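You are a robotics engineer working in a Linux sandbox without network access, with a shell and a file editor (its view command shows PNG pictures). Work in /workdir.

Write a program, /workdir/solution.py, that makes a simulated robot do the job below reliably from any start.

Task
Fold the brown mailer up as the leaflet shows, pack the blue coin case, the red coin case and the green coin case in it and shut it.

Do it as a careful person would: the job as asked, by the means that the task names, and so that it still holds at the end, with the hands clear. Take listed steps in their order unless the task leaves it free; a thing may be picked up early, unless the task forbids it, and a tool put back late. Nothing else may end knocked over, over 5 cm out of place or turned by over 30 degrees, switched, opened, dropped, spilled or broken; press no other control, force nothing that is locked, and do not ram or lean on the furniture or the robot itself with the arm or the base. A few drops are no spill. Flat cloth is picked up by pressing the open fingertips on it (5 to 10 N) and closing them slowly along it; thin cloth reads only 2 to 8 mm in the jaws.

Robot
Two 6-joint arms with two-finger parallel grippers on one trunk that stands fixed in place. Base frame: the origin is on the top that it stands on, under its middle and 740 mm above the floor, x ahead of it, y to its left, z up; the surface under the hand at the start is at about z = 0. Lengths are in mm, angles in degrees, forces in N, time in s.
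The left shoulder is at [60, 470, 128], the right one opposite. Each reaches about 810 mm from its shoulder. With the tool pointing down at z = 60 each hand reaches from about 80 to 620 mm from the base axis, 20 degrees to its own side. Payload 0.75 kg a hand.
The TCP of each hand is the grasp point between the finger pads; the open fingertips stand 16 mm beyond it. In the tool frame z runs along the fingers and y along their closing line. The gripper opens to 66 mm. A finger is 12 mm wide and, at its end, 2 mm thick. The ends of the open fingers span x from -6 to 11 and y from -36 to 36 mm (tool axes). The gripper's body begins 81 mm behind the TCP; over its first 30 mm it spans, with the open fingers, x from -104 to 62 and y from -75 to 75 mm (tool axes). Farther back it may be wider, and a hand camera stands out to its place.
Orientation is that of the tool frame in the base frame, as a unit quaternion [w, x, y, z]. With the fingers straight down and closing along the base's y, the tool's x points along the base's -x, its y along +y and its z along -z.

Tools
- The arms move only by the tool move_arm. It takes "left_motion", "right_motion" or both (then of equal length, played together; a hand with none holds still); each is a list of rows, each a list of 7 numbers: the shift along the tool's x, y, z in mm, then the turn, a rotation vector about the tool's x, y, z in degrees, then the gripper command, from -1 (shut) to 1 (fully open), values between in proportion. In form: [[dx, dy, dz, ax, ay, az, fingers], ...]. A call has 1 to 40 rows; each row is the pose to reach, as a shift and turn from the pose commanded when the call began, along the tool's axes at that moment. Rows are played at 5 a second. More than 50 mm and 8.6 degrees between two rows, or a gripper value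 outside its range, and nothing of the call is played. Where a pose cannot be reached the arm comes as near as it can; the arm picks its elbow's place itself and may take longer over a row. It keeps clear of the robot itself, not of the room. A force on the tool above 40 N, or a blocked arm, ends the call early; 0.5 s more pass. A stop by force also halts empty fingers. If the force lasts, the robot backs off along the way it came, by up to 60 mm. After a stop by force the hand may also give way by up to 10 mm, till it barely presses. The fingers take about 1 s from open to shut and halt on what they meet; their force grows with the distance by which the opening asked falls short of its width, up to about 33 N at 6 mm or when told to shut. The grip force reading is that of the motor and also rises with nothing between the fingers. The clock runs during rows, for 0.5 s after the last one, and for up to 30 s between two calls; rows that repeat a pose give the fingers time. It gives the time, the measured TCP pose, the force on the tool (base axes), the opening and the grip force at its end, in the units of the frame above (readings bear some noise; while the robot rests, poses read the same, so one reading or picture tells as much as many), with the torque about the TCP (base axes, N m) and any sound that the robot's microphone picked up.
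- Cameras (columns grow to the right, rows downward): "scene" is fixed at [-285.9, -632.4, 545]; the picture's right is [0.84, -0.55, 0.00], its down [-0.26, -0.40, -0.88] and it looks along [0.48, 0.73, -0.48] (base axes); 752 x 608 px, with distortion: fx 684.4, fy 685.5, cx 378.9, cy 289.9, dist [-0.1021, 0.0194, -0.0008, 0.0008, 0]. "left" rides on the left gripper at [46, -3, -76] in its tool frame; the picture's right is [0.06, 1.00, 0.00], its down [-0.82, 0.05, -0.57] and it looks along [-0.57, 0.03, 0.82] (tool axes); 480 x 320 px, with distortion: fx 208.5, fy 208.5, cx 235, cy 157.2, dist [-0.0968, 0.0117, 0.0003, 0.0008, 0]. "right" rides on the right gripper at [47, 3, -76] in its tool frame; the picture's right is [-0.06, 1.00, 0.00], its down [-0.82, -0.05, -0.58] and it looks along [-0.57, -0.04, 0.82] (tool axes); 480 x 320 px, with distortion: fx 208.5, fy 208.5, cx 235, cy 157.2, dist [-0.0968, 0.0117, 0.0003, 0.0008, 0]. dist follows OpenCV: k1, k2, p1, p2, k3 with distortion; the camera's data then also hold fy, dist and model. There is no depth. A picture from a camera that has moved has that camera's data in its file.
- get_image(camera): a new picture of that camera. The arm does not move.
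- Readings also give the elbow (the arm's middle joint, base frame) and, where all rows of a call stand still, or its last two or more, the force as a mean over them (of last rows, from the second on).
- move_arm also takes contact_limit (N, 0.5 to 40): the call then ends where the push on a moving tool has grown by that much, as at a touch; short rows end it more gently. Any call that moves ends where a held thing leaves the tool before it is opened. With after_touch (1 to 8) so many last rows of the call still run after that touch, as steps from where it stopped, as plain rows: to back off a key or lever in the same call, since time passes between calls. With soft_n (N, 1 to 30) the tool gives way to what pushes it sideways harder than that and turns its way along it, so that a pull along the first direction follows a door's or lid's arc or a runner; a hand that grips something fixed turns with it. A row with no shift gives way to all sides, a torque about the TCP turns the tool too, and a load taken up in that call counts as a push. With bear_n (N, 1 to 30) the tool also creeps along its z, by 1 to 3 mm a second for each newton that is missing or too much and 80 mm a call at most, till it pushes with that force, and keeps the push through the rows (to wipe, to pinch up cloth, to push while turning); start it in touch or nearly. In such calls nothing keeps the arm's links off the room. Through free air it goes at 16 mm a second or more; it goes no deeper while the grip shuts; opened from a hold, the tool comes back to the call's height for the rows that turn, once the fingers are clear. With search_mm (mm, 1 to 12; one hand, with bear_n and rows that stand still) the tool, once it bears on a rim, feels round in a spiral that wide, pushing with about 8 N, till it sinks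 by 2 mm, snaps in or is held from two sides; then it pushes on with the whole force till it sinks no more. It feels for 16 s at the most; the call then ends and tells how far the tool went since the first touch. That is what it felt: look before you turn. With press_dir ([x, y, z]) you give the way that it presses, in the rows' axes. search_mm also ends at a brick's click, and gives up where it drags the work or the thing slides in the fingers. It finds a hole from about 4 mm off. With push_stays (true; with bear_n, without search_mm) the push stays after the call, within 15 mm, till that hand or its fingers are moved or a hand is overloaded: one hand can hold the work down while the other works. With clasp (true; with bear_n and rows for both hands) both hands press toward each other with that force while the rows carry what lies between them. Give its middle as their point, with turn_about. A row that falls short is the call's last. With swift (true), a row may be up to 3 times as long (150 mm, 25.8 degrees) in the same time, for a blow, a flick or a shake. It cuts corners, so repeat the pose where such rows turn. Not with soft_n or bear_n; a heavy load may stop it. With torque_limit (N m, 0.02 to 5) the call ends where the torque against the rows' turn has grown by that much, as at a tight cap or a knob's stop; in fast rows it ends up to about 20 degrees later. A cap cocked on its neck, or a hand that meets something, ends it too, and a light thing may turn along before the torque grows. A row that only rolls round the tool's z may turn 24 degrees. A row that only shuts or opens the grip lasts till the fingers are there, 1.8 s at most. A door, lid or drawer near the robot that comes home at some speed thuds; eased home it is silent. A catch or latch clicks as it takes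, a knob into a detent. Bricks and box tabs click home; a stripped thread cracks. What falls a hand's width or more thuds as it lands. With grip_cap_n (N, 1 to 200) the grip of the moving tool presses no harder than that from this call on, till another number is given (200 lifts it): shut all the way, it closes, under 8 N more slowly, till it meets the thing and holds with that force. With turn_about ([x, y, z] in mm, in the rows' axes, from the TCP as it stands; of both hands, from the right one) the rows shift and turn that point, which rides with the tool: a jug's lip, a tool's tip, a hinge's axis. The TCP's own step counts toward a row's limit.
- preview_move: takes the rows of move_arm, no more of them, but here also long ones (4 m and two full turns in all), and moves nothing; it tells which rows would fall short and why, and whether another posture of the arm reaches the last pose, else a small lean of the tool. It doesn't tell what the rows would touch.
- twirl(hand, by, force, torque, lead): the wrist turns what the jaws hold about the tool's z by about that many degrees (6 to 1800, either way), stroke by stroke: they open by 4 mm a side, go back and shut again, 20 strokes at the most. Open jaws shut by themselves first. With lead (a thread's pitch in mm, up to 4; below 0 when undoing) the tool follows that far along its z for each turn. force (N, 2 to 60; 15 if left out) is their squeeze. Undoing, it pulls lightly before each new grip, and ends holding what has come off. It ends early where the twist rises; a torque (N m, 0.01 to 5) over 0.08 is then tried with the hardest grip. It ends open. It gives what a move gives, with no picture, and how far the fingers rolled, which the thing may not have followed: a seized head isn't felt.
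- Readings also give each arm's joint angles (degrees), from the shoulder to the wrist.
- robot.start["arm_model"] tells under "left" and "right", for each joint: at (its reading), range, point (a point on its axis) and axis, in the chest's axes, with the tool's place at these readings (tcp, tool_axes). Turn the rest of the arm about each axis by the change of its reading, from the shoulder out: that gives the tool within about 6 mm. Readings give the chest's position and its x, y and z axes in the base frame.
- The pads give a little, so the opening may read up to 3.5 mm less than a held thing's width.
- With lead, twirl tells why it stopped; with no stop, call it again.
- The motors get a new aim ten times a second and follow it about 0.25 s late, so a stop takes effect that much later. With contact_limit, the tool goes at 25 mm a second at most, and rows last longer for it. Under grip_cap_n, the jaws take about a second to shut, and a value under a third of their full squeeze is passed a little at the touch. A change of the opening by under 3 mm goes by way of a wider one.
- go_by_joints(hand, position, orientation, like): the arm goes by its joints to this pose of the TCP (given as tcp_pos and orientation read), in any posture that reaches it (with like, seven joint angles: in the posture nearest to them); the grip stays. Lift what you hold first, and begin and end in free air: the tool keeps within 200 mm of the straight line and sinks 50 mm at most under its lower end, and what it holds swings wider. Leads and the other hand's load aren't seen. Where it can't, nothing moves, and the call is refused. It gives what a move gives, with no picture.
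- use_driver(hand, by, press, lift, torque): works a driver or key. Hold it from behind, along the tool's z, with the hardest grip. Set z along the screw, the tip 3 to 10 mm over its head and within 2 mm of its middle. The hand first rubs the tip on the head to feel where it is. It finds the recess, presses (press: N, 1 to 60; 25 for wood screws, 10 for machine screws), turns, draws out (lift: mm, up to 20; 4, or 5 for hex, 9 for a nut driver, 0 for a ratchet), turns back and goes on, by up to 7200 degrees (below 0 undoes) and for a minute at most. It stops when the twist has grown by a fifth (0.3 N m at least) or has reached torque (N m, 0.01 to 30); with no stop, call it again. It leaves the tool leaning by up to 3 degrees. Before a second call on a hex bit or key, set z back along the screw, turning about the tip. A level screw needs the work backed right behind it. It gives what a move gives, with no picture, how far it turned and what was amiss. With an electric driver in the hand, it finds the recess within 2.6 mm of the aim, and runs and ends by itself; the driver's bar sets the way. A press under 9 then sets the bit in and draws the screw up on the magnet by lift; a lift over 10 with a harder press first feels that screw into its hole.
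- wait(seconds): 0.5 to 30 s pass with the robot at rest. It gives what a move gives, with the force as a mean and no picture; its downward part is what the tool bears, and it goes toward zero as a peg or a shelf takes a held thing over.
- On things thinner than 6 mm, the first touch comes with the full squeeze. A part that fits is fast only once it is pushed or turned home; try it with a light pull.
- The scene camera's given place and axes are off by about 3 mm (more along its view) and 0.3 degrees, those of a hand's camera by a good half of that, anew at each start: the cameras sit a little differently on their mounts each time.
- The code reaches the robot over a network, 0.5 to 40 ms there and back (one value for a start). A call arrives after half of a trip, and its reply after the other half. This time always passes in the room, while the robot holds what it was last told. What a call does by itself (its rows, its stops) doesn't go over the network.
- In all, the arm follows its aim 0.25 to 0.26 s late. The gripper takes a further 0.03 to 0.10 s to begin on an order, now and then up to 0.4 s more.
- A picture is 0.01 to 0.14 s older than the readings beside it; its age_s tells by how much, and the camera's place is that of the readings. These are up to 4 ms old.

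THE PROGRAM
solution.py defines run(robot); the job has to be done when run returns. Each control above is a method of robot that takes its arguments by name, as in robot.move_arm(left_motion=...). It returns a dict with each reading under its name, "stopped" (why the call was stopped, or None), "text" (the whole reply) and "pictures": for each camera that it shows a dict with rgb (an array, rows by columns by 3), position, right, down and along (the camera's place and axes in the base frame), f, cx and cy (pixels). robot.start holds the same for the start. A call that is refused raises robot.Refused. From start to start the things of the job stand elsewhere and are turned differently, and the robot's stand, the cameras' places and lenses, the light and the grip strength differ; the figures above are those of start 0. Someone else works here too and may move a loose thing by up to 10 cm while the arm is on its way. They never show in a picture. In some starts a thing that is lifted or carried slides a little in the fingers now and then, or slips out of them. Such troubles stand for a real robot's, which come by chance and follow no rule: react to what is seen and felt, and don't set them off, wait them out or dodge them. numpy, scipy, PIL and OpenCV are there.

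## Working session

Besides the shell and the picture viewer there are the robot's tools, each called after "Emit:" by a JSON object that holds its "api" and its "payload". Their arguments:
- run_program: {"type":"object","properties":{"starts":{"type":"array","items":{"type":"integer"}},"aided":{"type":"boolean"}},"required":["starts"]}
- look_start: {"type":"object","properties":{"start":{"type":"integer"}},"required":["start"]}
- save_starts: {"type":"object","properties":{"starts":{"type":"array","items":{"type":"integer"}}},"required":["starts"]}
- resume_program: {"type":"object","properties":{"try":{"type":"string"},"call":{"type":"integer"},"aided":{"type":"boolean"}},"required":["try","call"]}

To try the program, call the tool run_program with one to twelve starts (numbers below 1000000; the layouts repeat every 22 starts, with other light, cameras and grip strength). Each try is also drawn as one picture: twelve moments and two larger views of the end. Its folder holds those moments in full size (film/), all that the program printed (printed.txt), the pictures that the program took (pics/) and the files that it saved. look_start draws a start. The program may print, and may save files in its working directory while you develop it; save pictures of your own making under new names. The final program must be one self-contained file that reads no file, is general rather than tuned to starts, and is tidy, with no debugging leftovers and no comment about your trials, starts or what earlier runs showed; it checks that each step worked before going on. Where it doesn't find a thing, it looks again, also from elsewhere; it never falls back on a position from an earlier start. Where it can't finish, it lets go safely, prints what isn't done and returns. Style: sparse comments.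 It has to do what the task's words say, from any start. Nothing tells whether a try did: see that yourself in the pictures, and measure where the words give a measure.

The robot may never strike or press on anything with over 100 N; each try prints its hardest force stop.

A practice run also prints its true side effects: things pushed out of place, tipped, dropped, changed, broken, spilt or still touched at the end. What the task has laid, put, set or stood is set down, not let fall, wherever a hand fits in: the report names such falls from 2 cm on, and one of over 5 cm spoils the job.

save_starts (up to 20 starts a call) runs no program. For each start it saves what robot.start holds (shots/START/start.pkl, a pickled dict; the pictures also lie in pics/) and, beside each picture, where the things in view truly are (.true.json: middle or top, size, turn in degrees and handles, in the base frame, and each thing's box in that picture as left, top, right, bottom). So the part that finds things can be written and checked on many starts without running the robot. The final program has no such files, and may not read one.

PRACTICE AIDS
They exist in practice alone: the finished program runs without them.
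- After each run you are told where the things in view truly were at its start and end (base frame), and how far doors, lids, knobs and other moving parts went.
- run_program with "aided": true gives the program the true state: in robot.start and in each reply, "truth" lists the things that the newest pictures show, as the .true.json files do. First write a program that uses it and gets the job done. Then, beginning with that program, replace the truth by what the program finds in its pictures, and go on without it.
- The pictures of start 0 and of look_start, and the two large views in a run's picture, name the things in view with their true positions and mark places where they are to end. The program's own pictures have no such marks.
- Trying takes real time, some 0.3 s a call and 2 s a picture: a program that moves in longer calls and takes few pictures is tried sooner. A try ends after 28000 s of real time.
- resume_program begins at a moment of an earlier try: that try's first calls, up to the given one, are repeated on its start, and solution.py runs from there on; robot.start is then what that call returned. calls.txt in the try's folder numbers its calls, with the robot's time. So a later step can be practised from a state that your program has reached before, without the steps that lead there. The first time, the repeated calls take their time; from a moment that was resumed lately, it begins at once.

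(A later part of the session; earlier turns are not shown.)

```bash
cd /workdir && sed -n 420,590p src/job.py
```

```text
        if self.astray('back wall') and not R.bearing:
            self.to_back_station()
            self.let_front_go()
            L.travel(self.at(-30, 20, 250, 90, 0, 0, 0))
        self.hold_flap()
        def behind(angle, off=1, force=0.):
            c, s = cs(angle)
            x = self.at(*self.on('lid', [145, -15, -off], {'back': angle}), 90, max(136 - angle, -8), 0, 0)
            return loaded(x, force * self.way(-s, 0, c))
        L.travel(self.at(130, -15, 235, 90, 25, 0, 0), behind(self.angles['back'], 45))
        self.look(L, R)
        now = self.angles['back']
        L.follow([behind(now)] + [behind(a, force=2.5) for a in span(now + 10, 153, 6)], step=12)
        self.rest(6)
        self.note('back held', R)  # dev
        L.follow([behind(a) for a in span(153, 80, 6)], step=14)
        L.travel(behind(80, 45), self.at(130, -15, 235, 90, 25, 0, 0))
        self.expect(3, {'front': 80, ('back ear', 1): -10, ('back ear', -1): -10})
        self.check(L, R)
        self.let_go(R)
        R.travel(self.at(10, -190, 60, -180, 8, -36), self.at(10, -190, 100, -180, 8, -36), spot(280, -20, 110, -150, 10, -32, 0))
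        L.travel(self.at(100, 30, 250, 90, 10, 0, 34))

    # Ears and side walls

    def hold_front(self):
        L, R = self.left, self.right
        if L.bearing: return
        R.swing(self.at(60, 230, 110, 60, -5, 48, 0, -1, place=self.station('right back ear')))
        L.travel(self.at(-10, 50, 250, 90, 0, 0, 34), self.at(-70, 60, 170, 90, -10, 10, 34))
        L.swing(self.at(-62, 60, 130, -90, -6, 25, 50))
        self.look(L, moved=3)
        def pose(u): return self.at(u, 54, 30, -90, -1.5, 29, 50)
        L.travel(raised(pose(-62.5), 50))
        L.follow([pose(-62.5)], step=14)
        self.pinch(L, pose(-56.5), .7, 5)
        self.expect(2, {'front': 87})

    def hold_for_right_side(self):
        L, R = self.left, self.right
        if L.bearing and not self.astray('right wall', 20): return
        self.hold_front()
        R.travel(self.at(0, 175, 80, 40, -15, 35, 30, -1, place=self.station('right back ear')))
        self.carry(L, 'right wall')
        self.look(R)

    def hold_for_left_side(self):
        L, R = self.left, self.right
        if R.bearing: return
        self.let_wall_go(L)
        L.travel(self.at(-40, 130, 110, -45, -15, 30, 34), self.at(-10, 190, 100, 0, -10, 35, 0))
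        self.take_side(R)
        self.carry(R, 'left wall')

    def ear(self, arm, name, side, cams):
        back = name == 'back ear'
        leans = np.c_[(0, 90, 162), cams, [(-8, 53), (-25, 35), (-36, 9)] if back else [(-9, 38), (-16, 37), (6, 31)]]
        def pose(angle, r=38, off=5):
            tip = self.on((name, 1), [78 if back else -84, 89.8 + r, -off], {(name, 1): angle})
            return self.at(*tip, *knots(angle, leans), 0, side)
        start = max(self.angles[name, side] - 15, min(self.angles[name, side], -8))
        arm.travel(*[] if back else [self.at(-20, 165, 85, .7 * cams[0], -15, 30, 0, side)], pose(start, 85, 13))
        self.look(arm)
        arm.follow([pose(start, 38, 13)] + [pose(a) for a in span(start + 8, 162, 10)], step=11)
        self.rest(3)
        self.note(name + ' held', arm)  # dev
        if back and side < 0: self.expect(7, {'back': self.angles['back'] - 10})
        arm.follow([pose(a) for a in span(162, 75, 10)], step=12)
        arm.travel(pose(60, 85), *[] if back else [self.at(-10, 200, 75, .8 * cams[0], -4, 45, 60, side)])
        self.check(arm)

    def right_back_ear(self):
        if not self.begin(65, {('back ear', -1): 88}): return
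        self.hold_front()
        self.carry(self.left, 'right back ear')
        self.ear(self.right, 'back ear', -1, (60, 28, 2))

    def straighten_back(self):
        """Folding the first ear leans the back wall out; this stands it up again by that ear."""
        R = self.right
        self.begin(79, {'back': 84})
        self.hold_for_right_side()
        def pose(angle, gap):
            return self.at(*self.on(('back ear', 1), [55.5 + 26, 89.8 + 33, 1.5], {'back': angle, ('back ear', 1): 88}), 0, 17 - .55 * angle, 3, gap, -1)
        now = max(self.angles['back'], 65)
        if now > 85: return
        R.travel(reaching(R, backed(pose(now, 36), 45)))
        R.follow([pose(now, 36)], step=12)
        self.pinch(R, R.aim, .7, 5)
        R.follow([loaded(pose(a, 0), [0, 0, -4]) for a in span(now, 91, 4)], step=5, turn=4)
        self.note('ear down', R)  # dev
        R.follow([pose(89, 30), pose(89, 30)])
        R.travel(backed(R.aim, 55))
        self.check(R)

    def right_front_ear(self):
        if not self.begin(65, {('front ear', -1): 88}): return
        self.hold_for_right_side()
        self.ear(self.right, 'front ear', -1, (55, 65, 75))

    def left_back_ear(self):
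        if not self.begin(65, {('back ear', 1): 88}): return
        self.hold_for_left_side()
        self.left.travel(self.at(40, 205, 80, 4, -8, 48, 0))
        self.ear(self.left, 'back ear', 1, (4, 4, 5))

    def left_front_ear(self):
        if not self.begin(65, {('front ear', 1): 88}): return
        self.hold_for_left_side()
        self.ear(self.left, 'front ear', 1, (5, 0, -5))

    def roll_wall(self, arm, holder, u, lean, skew):
        """Raises a side flap and rolls it over the ears."""
        side = SIDE[arm.hand]
        outer, top, inner = ((name, side) for name in ('outer', 'top', 'inner'))
        now = [self.angles[name] for name in (outer, top, inner)]
        flat, begun = sum(now) < 25, min(sum(now), 145)
        stages = [(0, 0, 0, 0) if flat else (begun, *now), *[(90, 90, 0, 0)] * int(begun < 80), (160, 90, 55, 15), (200, 90, 80, 30), (270, 90, 90, 90)]
        def pose(turn, lv, gap, finger=1, r=38, force=0., off=0):
            angles = dict(zip([('outer', 1), ('top', 1), ('inner', 1)], knots(turn, stages)))
            cam, lu = np.interp(turn, [0, 90], [skew, .4 * skew]), np.interp(turn, [0, 90, 168, 200, 260], [-4, lean, lean - 8, lean - 8, lean])
            x = self.at(*self.on(('inner', 1), [u, 158.2 + r, -off], angles), cam * (lv > 0), lu, lv, gap, side)
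            c, s = cs(turn)
            return loaded(by_finger(x, finger * self.way(0, side)), force * self.way(0, -side * s * (finger > 0), c))
        def behind(turn, **where):
            lv, gap, force = knots(turn, [(4, 45, 60, 0), (45, 36, 50, 1), (90, 30, 30, 1.5), (110, 30, 30, 2.5), (168, 32, 28, 3)])
            return pose(turn, lv, gap, force=force, **where)
        def astride(turn):
            v = (pose(turn, 0, 0)[:3] - self.at(0, 0, 0, 0)[:3]) @ self.way(0, side)
            return pose(turn, 0, np.interp(turn, [187, 215, 245], [114, 102, 97]) - v, -1, force=3)
        def raise_flap():
            arm.travel(raised(pose(0, 45, 60, r=70), 45))
            self.look(arm)
            down, pivot, roll = holder.aim.copy(), self.at(0, -93, 0, 0, side=side)[:3], 5.5 * side
            holder.follow([spot(*pivot + rot(self.way(1, 0), roll) @ (down[:3] - pivot) + [0, 0, 3], down[3], *down[4:6] + self.way(0, -roll)[:2], 0)], step=10, turn=2)
            arm.follow([raised(pose(0, 45, 60, r=70), 8)], step=12)
            arm.follow([raised(pose(0, 45, 60), 8)], step=10)
            holder.follow([down], step=10, turn=2)
            self.expect(3, {outer: 7, top: 4, inner: 3})
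            self.look(arm, moved=2)
            arm.follow([behind(t) for t in span(6, 90, 6)], step=12)
            self.expect(3, {outer: 83, top: 7, inner: 6})
            self.look(arm, holder, guesses=([], [(ANGLE[outer], 5, 6)]))
            if self.angles[outer] < 60: raise Stuck('the flap did not come up')
            self.note('flap up')  # dev
        if now[1] + now[2] > 30:
            # A flap that has sprung back half rolled is pushed by the inner finger, while the outer one backs the wall.
            arm.travel(raised(pose(begun, 30, 52, -1, off=25), 50))
            arm.follow([pose(begun, 30, 52, -1, off=25)] + [pose(t, 30, 52, -1, 34, 2) for t in span(begun, 195, 10)], step=8)
            self.note('rolled', arm)  # dev
            arm.follow([astride(215), astride(225)], step=7, turn=4)
        else:
            if flat:
                raise_flap()
            else:
                arm.travel(behind(begun, r=95, off=10))
                arm.follow([behind(begun, off=10)])
            arm.follow([behind(t) for t in span(90 if flat else begun, 168, 10)], step=8)
            self.note('rolled', arm)  # dev
            arm.follow([pose(168, 28, 0, force=3), pose(168, 0, 0, force=3), astride(170), astride(170)], step=8)
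            self.note('astride', arm)  # dev
            arm.follow([astride(t) for t in span(170, 225, 8)], step=7)
        self.note('half down', arm)  # dev
        if np.linalg.norm(arm.miss) > 14: raise Stuck('the inner wall does not go down')

    def side_wall(self, arm, holder, u, lean, skew):
        """Rolls a side wall, then squeezes it and rocks the hand, which lifts the tabs over the floor and sinks them in their slots."""
        side = SIDE[arm.hand]
        def pose(v, z, lv, gap, down=0):
            return loaded(by_finger(self.at(u, v, z, 0, lean, lv, gap, side), self.way(0, -side)), [0, 0, -down])
        def shut(lv, down): return opened(pose(84.9, 24, lv, 10 + .6 * max(-lv, 0), down), 0)
```

```bash
cd /workdir && cat src/arm.py src/box.py src/par.py src/dev.py src/kin.py
```

```text
FRICTION = np.array([.18, .45, .52, .16, .19, .2])
COMPLY = np.array([.25, .14, .16, .23, .23, .5])
SAG = np.array([[0, 0, 0, 0], [-.98, -.87, -.15, -.26], [0, -.3, -.14, .4], [0, 0, -.92, -.16], [0, 0, -.39, -.19], [0, 0, 0, .85]])
TIP = np.array([2.5, 0, 16])

class Stuck(Exception):
    pass

def levers(hand, q):
    pts, axes, p, R = chain(hand, q)
    links = np.array([pts[2] - pts[1], pts[3] - pts[2], p - pts[3], R[:, 0] * 100])
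    return axes @ np.cross(links, [0, 0, -1]).T / 300

def jaw(gap): return float(np.clip(gap / 33 - 1, -1, 1))

class Arm:
    """A pose is x, y, z of the point between the fingertips, the three angles of held(), the opening and the force
    that the tips are to exert. The soft joints are led ahead of their aim by their sag, their friction and that force."""

    def __init__(self, rig, hand):
        self.rig, self.hand = rig, hand
        self.offset, self.lean = np.zeros((2, 6))
        self.aim = np.array([0, 0, 0, 100 * SIDE[hand], 0, 0, 66., 0, 0, 0])
        self.resync()

    def resync(self):
        self.cmd, self.q_aim = self.tcp, self.q
        self.aim = np.r_[self.pose, self.aim[6], 0, 0, 0]

    @property
    def tcp(self):
        r = self.rig.last
        return np.array(r[self.hand + '_tcp_pos']), q2R(r[self.hand + '_orientation'])

    @property
    def q(self): return read_joints(self.rig.last, self.hand)

    @property
    def pose(self): return self.pose_at(self.q)

    def pose_at(self, q):
        p, R = fk(self.hand, q + self.offset)
        w = -R[:, 2]
        lean = w[:2] / max(np.hypot(*w[:2]), 1e-9) * np.degrees(np.arccos(np.clip(w[2], -1, 1)))
        x = vec2R([-lean[1], lean[0], 0]).T @ R[:, 0]
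        cam = (np.degrees(np.arctan2(x[1], x[0])) - self.aim[3] + 180) % 360 - 180 + self.aim[3]
        return np.r_[p + R @ TIP, cam, lean]

    def calibrate(self, offset):
        self.offset = offset
        self.aim[:6] = self.pose_at(self.q_aim)

    @property
    def gap(self): return self.rig.last[self.hand + '_finger_gap']

    @property
    def force(self): return np.array(self.rig.last[self.hand + '_ft_force'])

    @property
    def bearing(self): return self.aim[9] < 0

    @property
    def miss(self): return self.pose[:3] - self.aim[:3]

    def solve(self, x, like):
        R = held(*x[3:6])
        q = ik(self.hand, x[:3] - R @ TIP, R, like)
        if q is None or (q - self.offset < LIMITS[:, 0] + 1).any() or (q - self.offset > LIMITS[:, 1] - 1).any():
            raise Stuck(f'the {self.hand} arm cannot reach {np.round(x[:6])}')
        return q - self.offset

    def led(self, q, load=(0, 0, 0)):
        push = COMPLY * (load @ jacobian(self.hand, q)[:3]) / 1000
        lever = levers(self.hand, q)
        friction = FRICTION + [0, .56 * abs(lever[1] @ [1, .7, .3, 0]), 0, 0, 0, 0]
        return fk(self.hand, q + (SAG * lever).sum(1) + friction * self.lean + push)

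    def swing(self, x):
        """Goes by the joints, which also ties later rows to a known commanded pose."""
        q = self.solve(x, self.q_aim)
        self.lean = np.clip((q - self.q_aim) / .15, -1, 1)
        p, R = self.led(q)
        self.rig.read(self.rig.robot.go_by_joints(hand=self.hand, position=p.tolist(), orientation=R2q(R), like=np.insert(q, 2, 0).tolist()))
        self.cmd, self.q_aim, self.aim = (p, R), q, np.r_[x[:6], self.aim[6], 0, 0, 0]

    def route(self, poses, step=12., turn=6., ease=False):
        """Rows of even pace from the present aim through these poses."""
        way = np.array([self.aim, *poses], float)
        d = np.diff(way, axis=0)
        spin = [np.linalg.norm(rvec(held(*a[3:6]).T @ held(*(a[3:6] + e[3:6] / 8)))) * 8 for a, e in zip(way, d)]
        cost = np.max([np.linalg.norm(d[:, :3], axis=1) / step, np.array(spin) / turn, np.abs(d[:, 6]) / 16], 0)
        s = np.r_[0, np.cumsum(cost + 1e-6)]
        pace = np.ones(max(1, int(np.ceil(s[-1] - 1e-3))))
        if ease: pace = np.r_[.4, pace, .35]
        return list(np.array([np.interp(np.cumsum(pace) / pace.sum() * s[-1], s, c) for c in way.T]).T)

    def commands(self, rows):
        qs = [self.q_aim]
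        for x in rows:
            qs.append(self.solve(x, qs[-1]))
        out = []
        for q, x in zip(qs[1:], rows):
            self.lean = np.clip(self.lean + (q - self.q_aim) / .15, -1, 1)
            self.q_aim, self.aim = q, np.array(x, float)
            out.append((*self.led(q, x[7:]), jaw(x[6])))
        return out

    def even(self, commands, step, turn):
        """Splits commands that lie too far apart for one row."""
        a, out = self.cmd, []
        for b in commands:
            d, w = b[0] - a[0], rvec(a[1].T @ b[1])
            n = max(1, int(np.ceil(max(np.linalg.norm(d) / step, np.linalg.norm(w) / turn))))
            out += [(a[0] + d * k / n, a[1] @ vec2R(w * k / n), b[2]) for k in range(1, n + 1)]
            a = b
        return out

    def play(self, rows, swift=False):
        commands = self.even(self.commands(rows), *((140, 25) if swift else (48, 8.4)))
        for i in range(0, len(commands), 40):
            (p0, R0), part = self.cmd, commands[i:i + 40]
            motion = [[*map(float, R0.T @ (p - p0)), *map(float, rvec(R0.T @ R)), g] for p, R, g in part]
            reply = self.rig.read(self.rig.robot.move_arm(**{self.hand + '_motion': motion}, swift=swift))
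            self.cmd = part[-1][:2]
            if reply['stopped'] or 'out of reach' in reply['text']:
                self.resync()
                raise Stuck(str(reply['stopped'] or 'out of reach'))

    def follow(self, poses, step=12., turn=6.): self.play(self.route(poses, step, turn))

    def travel(self, *poses): self.play(self.route(poses, 42, 13, True), swift=True)

    def moved(self, dx=0., dy=0., dz=0., gap=None):
        x = self.aim.copy()
        x[:3] += dx, dy, dz
        if gap is not None: x[6] = gap
        return x

    def press(self, z, force):
        """Comes down on a surface at about this height and goes on pressing on it."""
        while self.force[2] < 7 or self.pose[2] > z + 6:
            if self.aim[2] < z - 22: raise Stuck(f'the {self.hand} hand found nothing to press on')
            self.follow([self.moved(dz=-1.5)])
        self.rig.robot.say('      touch', self.hand, round(self.pose[2] - z, 1), round(self.aim[2] - z, 1), self.force)  # dev
        self.bear(self.pose[2], force)

    def bear(self, z, force):
        x = np.r_[self.aim[:2], z, self.aim[3:9], -force]
        self.q_aim = self.solve(x, self.q_aim)
        self.follow([x])

    def unload(self, dz=8.):
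        x = self.moved()
        x[2], x[7:] = max(x[2], self.pose[2]) + dz, 0
        return x

class Rig:
    """Both arms, the latest readings, and the number of clicks heard so far."""
    def __init__(self, robot):
        self.robot, self.last, self.clicks = robot, robot.start, 0
        self.left, self.right = Arm(self, 'left'), Arm(self, 'right')

    def read(self, reply):
        self.last = reply
        self.clicks += sum(line.count('click') for line in reply['text'].split('\n') if line.startswith('heard'))
        return reply

def both(half): return half + [(u, -v) for u, v in half[::-1]]

def blank():
    """Each panel's parent, a point on its crease, the way out from it, and its outline, all on the flat blank.
    u runs toward the lid and v to the left of that."""
    notch = [(-112.3, 10), (-105, 7), (-102, 0.01)]
    panels = {
        'base': (None, None, None, both([(-55.5, 93.4), (55.5, 93.4)])),
        'front': ('base', (-55.5, 0), (-1, 0), both([(-55.5, 89.8), (-112.3, 89.8)] + notch)),
        'back': ('base', (55.5, 0), (1, 0), both([(55.5, 89.8), (113.4, 89.8)])),
        'lid': ('back', (113.4, 0), (1, 0), both([(113.4, 82), (221.1, 82)])),
        'tuck': ('lid', (221.1, 0), (1, 0), both([(221.1, 76.5), (255, 76.5), (266.5, 71.5), (272, 60)]))}
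    for s in (1, -1):
        def add(name, parent, v, outline):
            panels[name, s] = (parent, (0, s * v), (0, s), [(a, s * b) for a, b in outline])
        ear = [(58.5, 89.8), (58.5, 137.7), (62, 141.2), (94, 141.2), (109, 116), (111, 89.8)]
        add('back ear', 'back', 89.8, ear)
        add('front ear', 'front', 89.8, [(-a, b) for a, b in ear])
        add('outer', 'base', 93.4, [(-56.8, 93.4), (-56.8, 151.2), (56.8, 151.2), (56.8, 93.4)])
        add('top', ('outer', s), 151.2, [(-52.5, 151.2), (-52.5, 158.2), (52.5, 158.2), (52.5, 151.2)])
        add('inner', ('top', s), 158.2, [(-52.5, 158.2), (-50.5, 214), (-39, 214), (-38, 216.6), (-20, 216.6), (-19, 214),
                                         (19, 214), (20, 216.6), (38, 216.6), (39, 214), (50.5, 214), (52.5, 158.2)])
        add('wing', 'lid', 82, [(117, 82), (117.5, 90), (120, 96), (129.5, 108), (146, 120), (162.5, 132.3), (197.6, 132.3), (216, 82)])
    return panels

PANELS = blank()
CARD = 3.
SLOTS = [[(a * u, b * v) for u, v in ((17, 84.5), (41, 84.5), (41, 88.5), (17, 88.5))] for a in (1, -1) for b in (1, -1)]

def fold(angles):
    """For each panel, the turn and shift that take it from the flat blank to its place at these angles."""
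    out = {}
    for name, (parent, at, way, _) in PANELS.items():
        if parent is None:
            out[name] = np.eye(3), np.zeros(3)
            continue
        A, t = out[parent]
        h = np.array([*at, CARD / 2])
        R = rot([way[1], -way[0], 0], angles.get(name, 0))
        out[name] = A @ R, t + A @ (h - R @ h)
    return out

def held(cam, lu=0, lv=0):
    """A hand that points down with its camera toward this bearing, then leans its wrist toward +u and +v."""
    return vec2R([-lv, lu, 0]) @ rz(cam) @ np.diag([1., -1, -1])

HANDS = ('left', 'right')
ZERO_SPREAD = np.array([.8, .5, .7, 1.6, 1.3, 2.8])
PLAY_SPREAD = np.array([.1, .07, .13, .12, .2, .15])
TRUST, CLUTTER = .3, .25
FINGER = np.array([[-18, -1, -38], [-5, -1, 16], [10, -1, 16], [10, 2, 16], [18, 24, -36]])

import pickle, base64, traceback, inspect, time
np.set_printoptions(precision=1, suppress=True, linewidth=200)
def key_of(k):
    k = k.replace('brown mailer ', '')
    s = 1 if k.startswith('left ') else -1 if k.startswith('right ') else 0
    n = k.split(' ', 1)[1] if s else k
    n = {'outer wall': 'outer', 'inner wall': 'inner', 'wall top': 'top', 'lid wing': 'wing', 'back wall': 'back', 'front wall': 'front', 'tuck flap': 'tuck'}.get(n, n)
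    return (n, s) if s else n
def nm(k): return k if isinstance(k, str) else 'RL'[k[1] > 0] + {'back ear': 'be', 'front ear': 'fe'}.get(k[0], k[0])
class Spy:
    def __init__(self, robot):
        self._r = robot; self.start = robot.start; self.Refused = robot.Refused
        self.log = [('start', {}, robot.start)]; self.n = 0; self.t = robot.start.get('t')
        self.out = open('notes.txt', 'w'); self.marks = []; self.seen = {}; self.shown = {}; self.troubles = 0; SPY.append(self)
    def __getattr__(self, name):
        f = getattr(self._r, name)
        def g(**kw):
            r = f(**kw); self.n += 1; self.t = r.get('t') or self.t
            self.log.append((name, kw, r))
            for t in r.get('truth') or []: self.seen[t['name']] = t
            for l in r['text'].split('\n'):
                if not l.startswith(('left_', 'right_', 't:', 'chest', 'taken', 'stops so far')) and 'joints allow' not in l and l.strip() and not l.startswith('truth'): self.say('   #', self.n, l[:200])
            return r
        return g
    def say(self, *a):
        print(*a, file=self.out, flush=True)
    def save(self):
        pickle.dump(self.log, open('log.pkl', 'wb')); pickle.dump(self.marks, open('marks.pkl', 'wb'))
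def where():
    return '<'.join(f.function for f in inspect.stack()[2:] if isinstance(f.frame.f_locals.get('self'), Job) and f.function not in ('look', 'attempt', 'log', 'note', '<lambda>'))
def describe(self, tag, est):
    spy = self.robot; seen, spy.seen = spy.seen, {}
    m = seen.get('brown mailer'); B = rz(self.place[2]); line = f'[{spy.n}] {tag} {self.place.round(0)}'
    if m:
        line += f" d{self.place - [*m['centre'][:2], (m['yaw'] + 270) % 360 - 180]}" + (f" tilt {m['tilt']}" if m['tilt'] else '')
    for k, t in sorted(seen.items()):
        if 'now' in t and k.startswith('brown mailer'):
            k = key_of(k); e = self.angles[k]; new = abs(t['now'] - spy.shown.get(k, 0)) > 1.5
            if new: spy.shown[k] = t['now']
            if est and abs(e - t['now']) > 2.5: line += f" {nm(k)}={t['now']:.0f}!{e:.0f}"
            elif new: line += f" {nm(k)}={t['now']:.0f}"
        if 'case' in k and m and np.hypot(*(np.array(t['centre'][:2]) - m['centre'][:2])) < 120:
            now = np.r_[B.T @ (np.array(t['centre']) - [*m['centre'][:2], 0]), (t['yaw'] - m['yaw']) % 180 - 90, t['tilt']].round()
            if np.abs(now - spy.shown.get(k, 999)).max() > 2: line += f" {k.split()[0]}{now}"; spy.shown[k] = now
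    for a in (self.left, self.right):
        if not est and a.aim[2] < 170 or np.abs(a.miss).max() > 4: line += f" | {a.hand[0]} miss{B.T @ a.miss} F{(B.T @ a.force).round(0)} g{a.gap}"
    spy.marks.append((spy.n, tag, self.tracker.x.copy(), est))
    return line.replace('[ ', '[').replace('. ', ' ').replace('.]', ']').replace('  ', ' ').replace('  ', ' ')
def dev_log(self, found):
    T = self.tracker
    fits = getattr(T, 'fits', [])
    self.robot.say(describe(self, where(), True), f"q={T.quality[0]}/{T.quality[1]:.2f}", '' if found else 'LOST', *[f'{f[0]:.0f}' for f in fits if len(fits) > 1])
def dev_note(self, tag, *arms):
    if NOTES:
        for a in arms: self.robot.get_image(camera=a.hand)
        self.robot.say(describe(self, '  ' + tag, False))
    if tag in FAULTS: FAULTS.remove(tag); raise Stuck('injected at ' + tag)
def dev_trouble(self, e):
    self.robot.say('TROUBLE', repr(e), ' '.join(f'{f.name}:{f.lineno}' for f in traceback.extract_tb(e.__traceback__)[1:]))
    for c in ('scene', 'left', 'right'): self.robot.get_image(camera=c)
    self.robot.say(describe(self, 'trouble', False))
    self.robot.troubles += 1
    if self.robot.troubles > TROUBLES: raise SystemError('too many troubles')
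def dev_case(self, colour, place, *more):
    t = self.robot.seen.get(colour + ' coin case'); self.robot.seen = {}
    self.robot.say(f'[{self.robot.n}]   case', colour, place, t and (t['centre'], t['yaw']), *[round(m, 2) for m in more])
Job.log, Job.note, Job.log_case, Job.trouble = dev_log, dev_note, dev_case, dev_trouble
_print = print
def print(*a, **k):
    _print(*a, **k)
    if not k and SPY and str(a[0]).startswith("While"): SPY[0].say(*a)
SPY = []
def snap(job):
    d = {k: v for k, v in job.__dict__.items() if k not in ('robot', 'rig', 'left', 'right', 'tracker')}
    d['arms'] = {a.hand: {k: v for k, v in a.__dict__.items() if k != 'rig'} for a in (job.left, job.right)}
    d['last'] = {k: v for k, v in job.rig.last.items() if k not in ('pictures', 'truth')}
    d['heard'] = job.rig.clicks
    d['tracker'] = job.tracker.x, job.tracker.P
    return pickle.dumps(d)
def run(robot):
    spy = Spy(robot); job = Job(spy); table = {k.replace(' ', '_'): v for k, v in job.steps().items()}; steps = list(table)
    if SNAP:
        d = pickle.loads(base64.b64decode(SNAP[2])); spy.n = SNAP[1]; steps = steps[steps.index(SNAP[0]):]
        for h, a in d.pop('arms').items(): getattr(job, h).__dict__.update(a)
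        job.rig.last = d.pop('last'); job.rig.clicks = d.pop('heard', 0); d.pop('clicks', 0); job.tracker.x, job.tracker.P = d.pop('tracker'); job.__dict__.update(d)
    t0 = time.time()
    try:
        for s in steps:
            open(f'snap_{s}.pkl', 'wb').write(pickle.dumps((s, spy.n, base64.b64encode(snap(job)).decode())))
            spy.say('==', s, spy.n, spy.t, round(time.time() - t0))
            if s == UNTIL: break
            if not job.attempt(table[s]): spy.say('GAVE UP', s); print('GAVE UP', s); break
        else: open('snap_end.pkl', 'wb').write(pickle.dumps(('end', spy.n, base64.b64encode(snap(job)).decode()))); spy.say('== end', spy.n, spy.t)
    except Exception as e:
        spy.say('ERROR', repr(e), ' '.join(f'{f.name}:{f.lineno}' for f in traceback.extract_tb(e.__traceback__)[1:])); print('ERROR', e)
        try:
            for c in ('scene', 'left', 'right'): spy.get_image(camera=c)
            spy.say(describe(job, 'error', False))
        except Exception: pass
    spy.save()
    return job
import numpy as np
from scipy.spatial.transform import Rotation as Rot
from scipy.ndimage import gaussian_filter1d

def rot(axis, deg):
    axis = np.asarray(axis, float)
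    return Rot.from_rotvec(axis / np.linalg.norm(axis) * np.radians(deg)).as_matrix()
def ry(d):
    c, s = np.cos(np.radians(d)), np.sin(np.radians(d))
    return np.array([[c, 0, s], [0, 1, 0], [-s, 0, c]])
def rz(d):
    c, s = np.cos(np.radians(d)), np.sin(np.radians(d))
    return np.array([[c, -s, 0], [s, c, 0], [0, 0, 1]])
def q2R(q): return Rot.from_quat([q[1], q[2], q[3], q[0]]).as_matrix()
def R2q(R):
    q = Rot.from_matrix(R).as_quat()
    return [float(q[3]), float(q[0]), float(q[1]), float(q[2])]
def rvec(R): return Rot.from_matrix(R).as_rotvec(degrees=True)
def vec2R(v): return Rot.from_rotvec(v, degrees=True).as_matrix()
def unit(v): return v / np.linalg.norm(v)
def cs(deg): return np.array([np.cos(np.radians(deg)), np.sin(np.radians(deg))])

SHOULDER = {'left': np.array([60., 470., 128.]), 'right': np.array([60., -470., 128.])}
SIDE = {'left': 1, 'right': -1}
UPPER, FORE, HAND, CRANK = 305.94, 300.0, 199.7, 11.31
LIMITS = np.array([[-175, 175], [-104, 70], [2, 178], [-175, 175], [-105, 126], [-175, 175]], float)

def chain(hand, q):
    """Points on the six joint axes, the axes, and the tool's pose."""
    s = SIDE[hand]
    A = rz(-s * q[0])
    p0 = SHOULDER[hand]
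    elbow = p0 + A @ ry(q[1] + CRANK)[:, 2] * UPPER
    B = A @ ry(q[1] + q[2])
    wrist = elbow + B[:, 2] * FORE
    C = B @ rz(-s * q[3])
    D = C @ ry(q[4])
    R = D @ rz(-s * q[5])
    p = wrist + D[:, 2] * HAND
    axes = np.array([[0, 0, -s], A[:, 1], A[:, 1], -s * B[:, 2], C[:, 1], -s * D[:, 2]])
    return np.array([p0, p0, elbow, wrist, wrist, wrist]), axes, p, R

def fk(hand, q): return chain(hand, q)[2:]

def jacobian(hand, q):
    pts, axes, p, _ = chain(hand, q)
    return np.vstack([np.cross(axes, p - pts).T, axes.T])

def ik(hand, p, R, like=None):
    s = SIDE[hand]
    w = np.asarray(p) - R[:, 2] * HAND - SHOULDER[hand]
    az = np.degrees(np.arctan2(w[1], w[0]))
    d = np.linalg.norm(w)
    if d > UPPER + FORE - 1: return None
    polar = np.degrees(np.arctan2(np.hypot(w[0], w[1]), w[2]))
    a = np.degrees(np.arccos(np.clip((UPPER ** 2 + d * d - FORE ** 2) / (2 * UPPER * d), -1, 1)))
    b = np.degrees(np.arccos(np.clip((FORE ** 2 + d * d - UPPER ** 2) / (2 * FORE * d), -1, 1)))
    q1 = polar - a - CRANK
    q2 = polar + b - q1
    M = (rz(az) @ ry(q1 + q2)).T @ R
    pitch = np.degrees(np.arccos(np.clip(M[2, 2], -1, 1)))
    r1 = np.degrees(np.arctan2(M[1, 2], M[0, 2]))
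    r2 = np.degrees(np.arctan2(M[2, 1], -M[2, 0]))
    wrap = lambda x: (x + 180) % 360 - 180
    qs = [np.array([-s * az, q1, q2, -s * r1, pitch, -s * r2]),
          np.array([-s * az, q1, q2, wrap(-s * r1 + 180), -pitch, wrap(-s * r2 + 180)])]
    return qs[0] if like is None else min(qs, key=lambda q: np.abs(q - like).sum())

def joints(reading, hand): return np.array(reading[hand + '_joint angles'])[[0, 1, 3, 4, 5, 6]]

def read_joints(reading, hand):
    q = joints(reading, hand)
    fine = ik(hand, np.array(reading[hand + '_tcp_pos']), q2R(reading[hand + '_orientation']), q)
    return q if fine is None or np.abs(fine - q).max() > 1.5 else fine
```

```bash
cd /workdir && cat src/eye.py src/find.py src/cam.py
```

```text
NAMES = list(PANELS)
BOX, PLACE, LEVEL, SCENE = np.arange(6), np.array([0, 1, 5]), np.array([2, 3, 4]), np.arange(6, 12)
ZERO, PLAY, MOUNT = ({hand: np.arange(6) + 12 + 18 * i + 6 * k for i, hand in enumerate(HANDS)} for k in range(3))
ANGLE = {name: 48 + i for i, name in enumerate(NAMES[1:])}
SIZE = 48 + len(ANGLE)

def lineage(name): return [] if name == 'base' else [name] + lineage(PANELS[name][0])

def edge_points():
    """Points along the blank's cuts and creases: panel, place, direction, outward normal, and whether it is a crease."""
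    def inside(name, p): return cv2.pointPolygonTest(np.array(PANELS[name][3], np.float32), (float(p[0]), float(p[1])), False) > 0
    rows = []
    for i, (name, (parent, *_, outline)) in enumerate(PANELS.items()):
        for loop in [outline] + SLOTS * (name == 'base'):
            loop = np.array(loop, float)
            for a, b in zip(loop, np.roll(loop, -1, 0)):
                length = np.linalg.norm(b - a)
                if length < 7: continue
                t = (b - a) / length
                out = np.array([t[1], -t[0]])
                hole = len(loop) == 4 and np.ptp(loop[:, 1]) < 5
                out = -out if (cv2.pointPolygonTest(np.float32(loop), tuple(map(float, (a + b) / 2 + out)), False) > 0) != hole else out
                for s in np.arange(2.5, length - 2, 2.5):
                    p = a + t * s
                    across = [n for n in NAMES if inside(n, p + .4 * out) and not hole]
                    if across in ([], [parent]): rows.append((i, *p, *t, *out, bool(across)))
    rows = np.array(rows, float)
    flat = lambda xy, z=0.: np.c_[xy, np.full(len(xy), z)]
    return rows[:, 0].astype(int), flat(rows[:, 1:3], CARD / 2), flat(rows[:, 3:5]), flat(rows[:, 5:7]), rows[:, 7] > 0

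EDGES = edge_points()
MOVES = np.array([[n in lineage(name) for n in ANGLE] for name in NAMES])
SHEET = np.full((880, 880), -1, np.int16)
for i, name in enumerate(NAMES):
    cv2.fillPoly(SHEET, [np.int32(np.round((np.array(PANELS[name][3]) + [140, 220]) * 2))], i)

def visible_edges(angles, eye):
    """The edges that an eye at this place in the box's frame can see: panel, place, direction, and whether it is a mere line."""
    panel, point, along, out, crease = EDGES
    F = fold(angles)
    A, t = (np.array([F[n][k] for n in NAMES]) for k in (0, 1))
    turn = lambda v: np.einsum('nij,nj->ni', A[panel], v)
    point, along, out, up = turn(point) + t[panel], turn(along), turn(out), A[panel][:, :, 2]
    parent = np.array([NAMES.index(PANELS[n][0] or n) for n in NAMES])[panel]
    up2 = np.where(crease[:, None], A[parent][:, :, 2], up)
    facing = lambda v: (v * (eye - point)).sum(1) / np.linalg.norm(eye - point, axis=1)
    middle = (up + up2) / np.linalg.norm(up + up2, axis=1, keepdims=True)
    half = (middle * up).sum(1)
    parts = []
    for s in (1, -1):
        a, b = facing(s * up) > 0, facing(np.where(crease[:, None], s * up2, out)) > 0
        show = np.where(crease & ((s > 0) | (half > .97)), a & b, a | b)
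        spot = point + s * middle * CARD / 2 / (np.maximum(half, .5) if s > 0 else np.ones_like(half))[:, None]
        parts.append([v[show] for v in (panel, parent * crease + panel * ~crease, spot, along, crease & (half > .97))])
    panel, other, point, along, line = map(np.concatenate, zip(*parts))
    clear = point[:, 2] > -12
    for i in range(len(NAMES)):
        e, q = (eye - t[i]) @ A[i], (point - t[i]) @ A[i]
        for z in (.2, CARD - .2):
            with np.errstate(all='ignore'):
                k = (z - q[:, 2]) / (e[2] - q[:, 2])
            k = np.where((k > 0) & (k < 1), k, 0)
            cell = np.clip(np.round((q[:, :2] + k[:, None] * (e - q)[:, :2] + [140, 220]) * 2), 0, 879).astype(int)
            clear &= ~((k > 0) & (SHEET[cell[:, 1], cell[:, 0]] == i) & (panel != i) & (other != i))
    return panel[clear], point[clear], along[clear], line[clear]

class Shot:
    """A picture, with the readings that belong to it and the mask of what the robot hides."""
    def __init__(self, name, picture, reading):
        self.name, self.cam = name, Cam(picture)
        rgb = cv2.GaussianBlur(self.cam.rgb.astype(np.float32), (0, 0), .8)
        r, g, b = np.moveaxis(np.log(rgb + 12), 2, 0)
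        self.tone = np.dstack([(r + g + b) / 3, 1.6 * (r - b), 2.5 * (g - (r + b) / 2)])
        dark = (rgb.max(2) < 48) | ((r - b < .2) & (np.abs(r - g) < .12) & (rgb.max(2) < 130))
        block, fingers = np.ones((7, 7) if name in HANDS else (5, 5)), np.zeros(dark.shape, np.uint8)
        if name in HANDS:
            p, R = np.array(reading[name + '_tcp_pos']), q2R(reading[name + '_orientation'])
            self.q = read_joints(reading, name)
            self.mount = R.T @ (self.cam.p - p), R.T @ self.cam.C
            for s in (1, -1):
                uv = self.cam.project((FINGER + [0, reading[name + '_finger_gap'] / 2, 0]) * [1, s, 1], *self.mount)
                cv2.fillPoly(fingers, [np.int32(np.r_[uv, [[240 + 900 * s, uv[-1, 1] + 20], [240 + 900 * s, 900], [2 * uv[0, 0] - uv[1, 0], 900]]])], 1)
        self.unhidden, self.free = (cv2.erode(1 - hidden, block, borderValue=0).astype(np.float32)
                                    for hidden in (fingers, fingers | cv2.morphologyEx(dark.astype(np.uint8), cv2.MORPH_OPEN, block)))

    def peaks(self, uv, along, line, width, reach):
        """For each point, where up to five likely edges cross its normal, and how clear they are."""
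        normal = along[:, ::-1] * [1, -1]
        off = np.arange(-reach - 8, reach + 8.1, .5 if reach < 12 else 1)
        step = off[1] - off[0]
        grid = uv[:, None, None] + normal[:, None, None] * off[:, None, None] + along[:, None, None] * np.arange(-6, 7, 2)[:, None]
        gx, gy = np.moveaxis(grid.reshape(len(uv), -1, 2).astype(np.float32), 2, 0)
        strip = cv2.remap(self.tone, gx, gy, cv2.INTER_LINEAR, borderMode=cv2.BORDER_REPLICATE).reshape(*grid.shape[:3], 3).mean(2)
        free = cv2.remap(self.free, gx, gy, cv2.INTER_NEAREST).reshape(grid.shape[:3]).min(2)
        step_edge = np.linalg.norm(gaussian_filter1d(strip, .8 / step, 1, order=1), axis=2) / step
        valley = [gaussian_filter1d(strip[..., 0], s / step, 1, order=2) * (s / step) ** 2 for s in (1.6, 3.2)]
        strength = np.where(line[:, None], np.where((width > 1.5)[:, None], valley[1], valley[0]) / .007, step_edge / .016)
        a, b, c = strength[:, :-2], strength[:, 1:-1], strength[:, 2:]
        worth = np.where((b > a) & (b >= c) & (b > 0) & (np.abs(off[1:-1]) <= reach), b * b / (b * b + 1) + .15 * np.tanh(b / 6), 0) * free[:, 1:-1]
        top = np.argsort(-worth, 1)[:, :5]
        pick = lambda v: np.take_along_axis(v, top, 1)
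        return off[1:-1][top] + step * pick((a - c) / np.minimum(2 * (a - 2 * b + c), -1e-6)), pick(worth)

    def edginess(self, level):
        """For twelve directions, how clear an edge runs through each pixel."""
        slopes = [cv2.Sobel(self.tone, -1, *d) / 8 for d in ((1, 0), (0, 1))]
        for c, s in cs(np.arange(0, 180, 15)).T:
            stroke = cv2.line(np.zeros((13, 13), np.float32), *[(int(round(6 + k * c)), int(round(6 + k * s))) for k in (-6, 6)], 1)
            power = (cv2.filter2D(slopes[1] * c - slopes[0] * s, -1, stroke / stroke.sum()) ** 2).sum(2)
            yield power / (power + level ** 2)

def scan(cam, maps, point, along, middle, yaw, steps, turns):
    """Scores an outline on a picture's edge maps at a grid of places. Gives score, x, y and yaw, the best first."""
    maps = np.pad(maps, ((0, 0), (1, 1), (1, 1)))
    shifts = np.array([(middle[0] + a, middle[1] + b, 0) for a in steps for b in steps])
    found = []
    for turn in yaw + turns:
        X = shifts[:, None] + point @ rz(turn).T
        uv = cam.project(X)
        d = cam.project(X + along @ rz(turn).T) - uv
        cell = np.clip(np.round(uv + 1), 0, [cam.w + 1, cam.h + 1]).astype(int)
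        score = maps[np.round(np.arctan2(d[..., 1], d[..., 0]) * 12 / np.pi).astype(int) % 12, cell[..., 1], cell[..., 0]].mean(1)
        found += [(score[i], *shifts[i, :2], turn) for i in np.argsort(-score)[:12]]
    return np.array(sorted(found, reverse=True))

def twists(axes, points):
    return np.c_[np.cross(points, axes), axes] * np.pi / 180

def free_twists(axes, point):
    return np.r_[np.c_[axes, np.zeros((3, 3))], twists(axes, point)]

class Tracker:
    """A Kalman filter over the box's pose, its creases' angles, and the errors of the arms and cameras."""
    def __init__(self):
        self.x, self.P = np.zeros(SIZE), np.zeros((SIZE, SIZE))
        self.rng = np.random.default_rng(0)
        self.doubt(SCENE, [3, 3, 4, .3, .3, .3])
        for hand in HANDS:
            self.doubt(ZERO[hand], ZERO_SPREAD)
            self.doubt(PLAY[hand], PLAY_SPREAD)
            self.doubt(MOUNT[hand], [1.2, 1.2, 1.8, .2, .2, .2])

    def doubt(self, index, spread): self.P[index, index] += np.square(spread)

    def expect(self, index, value, spread):
        self.x[index], self.P[index], self.P[:, index] = value, 0, 0
        self.doubt(index, spread)

    @staticmethod
    def box(x): return x[:3], vec2R([x[3], x[4], 0]) @ rz(x[5])

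    @staticmethod
    def angles(x): return {name: x[i] for name, i in ANGLE.items()}

    def camera(self, shot, x):
        """The camera's pose, and how each part of the state moves it."""
        moves = np.zeros((SIZE, 6))
        if shot.name in HANDS:
            hand, index = shot.name, MOUNT[shot.name]
            points, axes, p, R = chain(hand, shot.q + x[ZERO[hand]] + x[PLAY[hand]])
            moves[ZERO[hand]] = moves[PLAY[hand]] = twists(axes, points)
            p, C = p + R @ shot.mount[0], R @ shot.mount[1]
        else:
            index, p, C = SCENE, shot.cam.p, shot.cam.C
        moves[index] = free_twists(C.T, p)
        return p + C @ x[index[:3]], C @ vec2R(x[index[3:]]), moves

    def edges(self, shot, x):
        """Evenly spread points of the box's outline in a picture, and how the state shifts them across it."""
        p, C, moves = self.camera(shot, x)
        origin, B = self.box(x)
        panel, point, along, line = visible_edges(self.angles(x), (p - origin) @ B)
        point, along = point @ B.T + origin, along @ B.T
        uv = shot.cam.project(point, p, C)
        along = shot.cam.project(point + along, p, C) - uv
        size = np.linalg.norm(along, axis=1)
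        cell = np.clip(uv, 0, [shot.cam.w - 1, shot.cam.h - 1]).astype(int)
        good = (shot.free[cell[:, 1], cell[:, 0]] > 0) & (size > .12) & (size < 9)
        good &= np.diff(np.floor(np.cumsum(2.5 * size * good) / 10), prepend=0) > 0
        panel, point, uv, line, along = panel[good], point[good], uv[good], line[good], (along / (size[:, None] + 1e-9))[good]
        normal = along[:, ::-1] * [1, -1]
        pull = np.stack([((shot.cam.project(point + e, p, C) - uv) * normal).sum(1) for e in np.eye(3) * .1], 1) * 10
        moves = -moves
        moves[BOX] = free_twists(np.eye(3), origin)
        F = fold(self.angles(x))
        for name, i in ANGLE.items():
            parent, at, way, _ = PANELS[name]
            A, t = F[parent]
            moves[i] = twists((B @ A @ [way[1], -way[0], 0])[None], B @ (A @ [*at, CARD / 2] + t) + origin)
        J = np.c_[pull, np.cross(point, pull)] @ moves.T
        J[:, 48:] *= MOVES[panel]
        return uv, along, line, np.linalg.norm(pull, axis=1), J

    def match(self, J, at, worth, noise, mean, root, tries):
        """The change of state that best lays the outline on the edges found, with each point's weight."""
        U, S, V = np.linalg.svd(J @ root, full_matrices=False)
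        keep = max(3, (S > .7).sum())
        A, basis, base = U[:, :keep] * S[:keep], root @ V[:keep].T, J @ mean
        wide = np.linalg.norm(A, axis=1)
        def shares(z, sigma):
            return worth * np.exp(-.5 * ((at - (base + z @ A.T)[..., None]) / sigma[:, None]) ** 2) * (noise / sigma)[:, None] ** .5
        def score(z, sigma): return TRUST * np.log1p(shares(z, sigma).sum(2) / CLUTTER).sum(1) - .5 * (z * z).sum(1)
        if tries:
            z = self.rng.normal(size=(tries, keep)) * np.where(np.arange(keep) < 7, 1.15, .3) * self.rng.uniform(.3, 1, (tries, 1)) ** .5
            z = z[np.argsort(-score(z, np.hypot(noise, .22 * wide)))[:40]]
            ladder = np.hypot(noise, np.geomspace(.3, .02, 12)[:, None] * wide)
        else:
            z = (V[:keep] @ np.linalg.lstsq(root, -mean, rcond=1e-6)[0])[None]
            ladder = noise * np.geomspace(1.8, 1, 6)[:, None]
        for sigma in ladder:
            share = shares(z, sigma)
            share /= share.sum(2, keepdims=True) + CLUTTER
            weight = TRUST * share.sum(2) / sigma ** 2
            H = np.swapaxes(weight[..., None] * A, 1, 2) @ A + np.eye(keep)
            z = np.linalg.solve(H, ((TRUST * (share * (at - base[:, None])).sum(2) / sigma ** 2) @ A)[..., None])[..., 0]
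        scores = score(z, noise)
        best = np.argmax(scores)
        return mean + basis @ z[best], share[best].sum(1), scores[best]

    def placed(self, shot):
        """The picture's camera, put where it most likely stood."""
        cam = copy.copy(shot.cam)
        cam.p, cam.C, _ = self.camera(shot, self.x)
        return cam

    def search(self, shot, guess, reach, turn):
        """The likeliest places of the box within this reach and turn of the supposed one."""
        x = self.x.copy()
        for index, value, _ in guess: x[index] = value
        cam, (origin, B) = self.placed(shot), self.box(x)
        _, point, along, _ = visible_edges(self.angles(x), (cam.p - origin) @ B)
        if len(point) < 40: return []
        point, along = (v[::max(1, len(v) // 130)] for v in (point, along))
        middle, maps = point.mean(0) * [1, 1, 0], []
        for edge in shot.edginess(.016):
            near = cv2.dilate(edge * shot.free, cv2.getStructuringElement(cv2.MORPH_ELLIPSE, (7, 7))) * shot.free
            maps.append((near - cv2.blur(near, (45, 45)) / (cv2.blur(shot.free, (45, 45)) + 1e-3)) * shot.free)
        places = []
        for _, *place in scan(cam, maps, point - middle, along, origin + B @ middle, self.x[5], np.arange(-reach, reach + 1, 6.), np.arange(-turn, turn + 1, 3.)):
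            if len(places) < 5 and all((np.abs(np.subtract(place, other)) > [13, 13, 7]).any() for other in places): places.append(place)
        return [np.r_[place[:2] - (rz(place[2]) @ middle)[:2], place[2]] for place in places]

    def fit(self, shots, start=None):
        """Fits the state to pictures. Gives a score, the state, its covariance, and how well each outline point matched."""
        x = self.x.copy() if start is None else start.copy()
        w, V = np.linalg.eigh(self.P)
        root = V[:, w > 1e-7] * np.sqrt(w[w > 1e-7])
        for tries in (1200, 500, 0, 0) if start is None else (0, 0):
            parts = []
            for shot in shots:
                uv, along, line, width, J = self.edges(shot, x)
                if len(uv) < 3: continue
                reach = np.clip(np.percentile(2.6 * np.linalg.norm(J @ root, axis=1) + np.abs(J @ (self.x - x)), 85), 6, 40) if tries else 6
                parts.append((J, *shot.peaks(uv, along, line, width, int(reach)), np.hypot(.75, .45 * width)))
            if not parts: return -99, self.x, self.P, np.zeros(1)
            J, at, worth, noise = map(np.concatenate, zip(*parts))
            change, share, score = self.match(J, at, worth, noise, self.x - x, root, tries)
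            x += change
        A = J @ root * np.sqrt(TRUST * share)[:, None] / noise[:, None]
        return score - .2 * len(share), x, root @ np.linalg.solve(A.T @ A + np.eye(A.shape[1]), root.T), share

    def best(self, shots, guesses):
        """The best of the fits that begin with each guess: a list of parts of the state, with their values and spreads.
        The first guess is the likeliest."""
        x, P, fits = self.x, self.P, []
        for guess in guesses:
            self.x, self.P = x.copy(), P.copy()
            for part in guess: self.expect(*part)
            fits.append(self.fit(shots))
        self.x, self.P = x, P
        self.fits = fits  # dev
        return max(fits, key=lambda fit: fit[0] + 3 * (fit is fits[0]))

    def accept(self, fit, points=25):
        _, x, P, share = fit
        good = len(share) >= points and share.mean() > .45
        self.quality = len(share), share.mean()  # dev
        if good: self.x, self.P = x, P
        return good

    def locate(self, shots, reach, turn, guesses):
        """Looks for the box all over this reach and turn."""
        tries = [[*guess, (PLACE, place, [8, 8, 4])] for guess in guesses for shot in shots for place in self.search(shot, guess, reach, turn)]
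        if not tries: return False
        start = self.best(shots, tries)[1]
        x, P = self.x.copy(), self.P.copy()
        self.expect(PLACE, start[PLACE], [60, 60, 30])
        for index, *_ in guesses[-1]: self.expect(index, start[index], 8)
        if self.accept(self.fit(shots, start)): return True
        self.x, self.P = x, P
        return False

CASES = {'blue': (84, 46), 'red': (60, 44), 'green': (44, 44)}
CASE_HEIGHT, TRAY = 16, 4
# The card's glow warms all in the box. Each colour is sought there with the card balanced to this tint.
CARD_TINT = {'blue': (.78, .7, .485), 'red': (1, .725, .485), 'green': (.97, .725, .47)}

def coloured(rgb, colour):
    r, g, b = np.moveaxis(cv2.GaussianBlur(rgb.astype(np.float32), (0, 0), .7) + 6, 2, 0)
    if colour == 'blue': return (b > 1.03 * r) & (b > 1.05 * g)
    if colour == 'green': return (g > r) & (g > 1.13 * b)
    return (r > 1.45 * g) & (g - b < .27 * (r - g))

def sample(cam, image, points):
    uv = cam.project(points).astype(np.float32)
    return cv2.remap(image.astype(np.float32), uv[..., 0], uv[..., 1], cv2.INTER_LINEAR)

def plane(xs, ys, z): return np.stack([*np.meshgrid(xs, ys), np.full((len(ys), len(xs)), z)], 2)

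def table_edge(tracker, shots):
    """Where the table begins, along x."""
    xs, slope = np.arange(-110, -20, .5), 0
    grid, (origin, B) = plane(xs, np.arange(60, 380, 2.), 0), tracker.box(tracker.x)
    cell = np.clip(np.round((((grid - origin) @ B)[..., :2] + [140, 220]) * 2), 0, 879).astype(int)
    for shot in shots:
        cam = tracker.placed(shot)
        bare = cv2.erode(np.uint8((SHEET[cell[..., 1], cell[..., 0]] < 0) & (sample(cam, shot.unhidden, grid) > .99)), np.ones((5, 21)))
        slope += (np.gradient(sample(cam, shot.tone, grid), axis=1) * bare[..., None]).sum(0)
    return xs[np.argmax(gaussian_filter1d(np.linalg.norm(slope, axis=1), 3))]

class CaseView:
    """A picture that is searched for coin cases."""
    def __init__(self, shot, cam):
        self.cam, self.unhidden = cam, shot.unhidden
        self.masks = {colour: coloured(cam.rgb, colour) * shot.unhidden for colour in CASES}
        self.maps = np.array([np.where(shot.unhidden > 0, edge, .3) for edge in shot.edginess(.06)])

    def spots(self, colour, floor):
        """Places where a patch of this colour about as large as a case lies."""
        grid = plane(np.arange(-70, 370, 3.), np.arange(-430, 400, 3.), floor + 12)
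        plan, r = sample(self.cam, self.masks[colour], grid), 3 * np.hypot(*np.mgrid[-24:25, -24:25])
        disc, ring = r < 48, (r > 58) & (r < 72)
        lump = cv2.filter2D(cv2.GaussianBlur(plan, (0, 0), 3), -1, disc / disc.sum() - 1.6 * ring / ring.sum())
        top = (lump == cv2.dilate(lump, np.ones((19, 19)))) & (lump > .03)
        return grid[top][np.argsort(-lump[top])[:3], :2]

    def scan(self, colour, floor, place, steps, turns):
        view, half, parts = (self.cam.p - [*place[:2], floor]) @ rz(place[2]), np.array(CASES[colour]) / 2, []
        for out in cs(np.arange(0, 360, 90)).T:
            along = np.array([-out[1], out[0]])
            for z in [CASE_HEIGHT] + [0] * bool(view[:2] @ out > .15 * view[2]):
                parts += [[*(out + t * along) * half, floor + z, *along, 0] for t in np.linspace(-.8, .8, 9)]
        return scan(self.cam, self.maps, *np.split(np.array(parts), 2, 1), place, place[2], steps, turns)[0]

    def fit(self, colour, floor, spot, yaws, reach):
        """The best fit of a case's outline near a spot: how well its edges and its colour match, and its place."""
        best = max((self.scan(colour, floor, [*spot, yaw], np.arange(-reach, reach + 1, 2.), np.arange(-12, 15, 6.)) for yaw in yaws), key=lambda f: f[0])
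        edges, *place = self.scan(colour, floor, best[1:], np.arange(-3, 3.1, .5), np.arange(-5, 5.1, 1))
        top = plane(*[np.linspace(-k, k, 20) / 2 for k in CASES[colour]], floor + 10) @ rz(place[2]).T + [*place[:2], 0]
        shares = {c: sample(self.cam, mask, top).mean() for c, mask in self.masks.items()}
        around = np.c_[cs(np.arange(0, 360, 10)).T * (np.array(CASES[colour]) * .7 + 14), np.full(36, floor + 10)] @ rz(place[2]).T + [*place[:2], 0]
        return edges, shares.pop(colour) - max(shares.values()) - 3 * sample(self.cam, self.masks[colour], around[None]).mean(), np.array(place)

    def room(self, colour, grip):
        """How far it is from either side of a case to its neighbours, along the closing line of this grip."""
        others, rooms = sum(mask for c, mask in self.masks.items() if c != colour), []
        for side in 1, -1:
            lane = plane(np.arange(-14, 15, 2.), side * (CASES[colour][1] / 2 + np.arange(26)), TRAY + 12) @ rz(grip[3]).T + [*grip[:2], 0]
            rooms.append(np.argmax(np.r_[sample(self.cam, others, lane).mean(1) > .3, True]))
        return np.array(rooms)

def find_case(views, colour, floor):
    """The place and bearing of a coin case, or None."""
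    found = [(0, None)]
    for view in views:
        for spot in view.spots(colour, floor):
            edges, tint, place = view.fit(colour, floor, spot, range(0, 180, 30), 22)
            if edges > .7 and tint > .08: found.append((edges + .3 * min(tint, .5), place))
    return max(found, key=lambda f: f[0])[1]
import copy
import cv2

class Cam:
    """A picture with its lens; C holds the camera's right, down and along as columns."""
    def __init__(self, pic):
        self.rgb = np.asarray(pic['rgb'])
        self.p = np.array(pic['position'], float)
        u, _, vt = np.linalg.svd(np.array([pic['right'], pic['down'], pic['along']], float).T)
        self.C = u @ vt
        self.f = np.array([pic['f'], pic.get('fy', pic['f'])], float)
        self.c = np.array([pic['cx'], pic['cy']], float)
        self.dist = np.array(pic.get('dist', [0] * 5), float)
        self.h, self.w = self.rgb.shape[:2]

    def project(self, X, p=None, C=None):
        Y = (np.asarray(X, float) - (self.p if p is None else p)) @ (self.C if C is None else C)
        z = np.maximum(Y[..., 2], 1e-3)
        x, y = np.clip(Y[..., 0] / z, -2.2, 2.2), np.clip(Y[..., 1] / z, -2.2, 2.2)
        k1, k2, p1, p2, k3 = self.dist
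        r = x * x + y * y
        g = 1 + r * (k1 + r * (k2 + r * k3))
        uv = np.stack([x * g + 2 * p1 * x * y + p2 * (r + 2 * x * x), y * g + p1 * (r + 2 * y * y) + 2 * p2 * x * y], -1)
        return np.where(((Y[..., 2] > 5) & (r < 4))[..., None], uv * self.f + self.c, -1e3)
```

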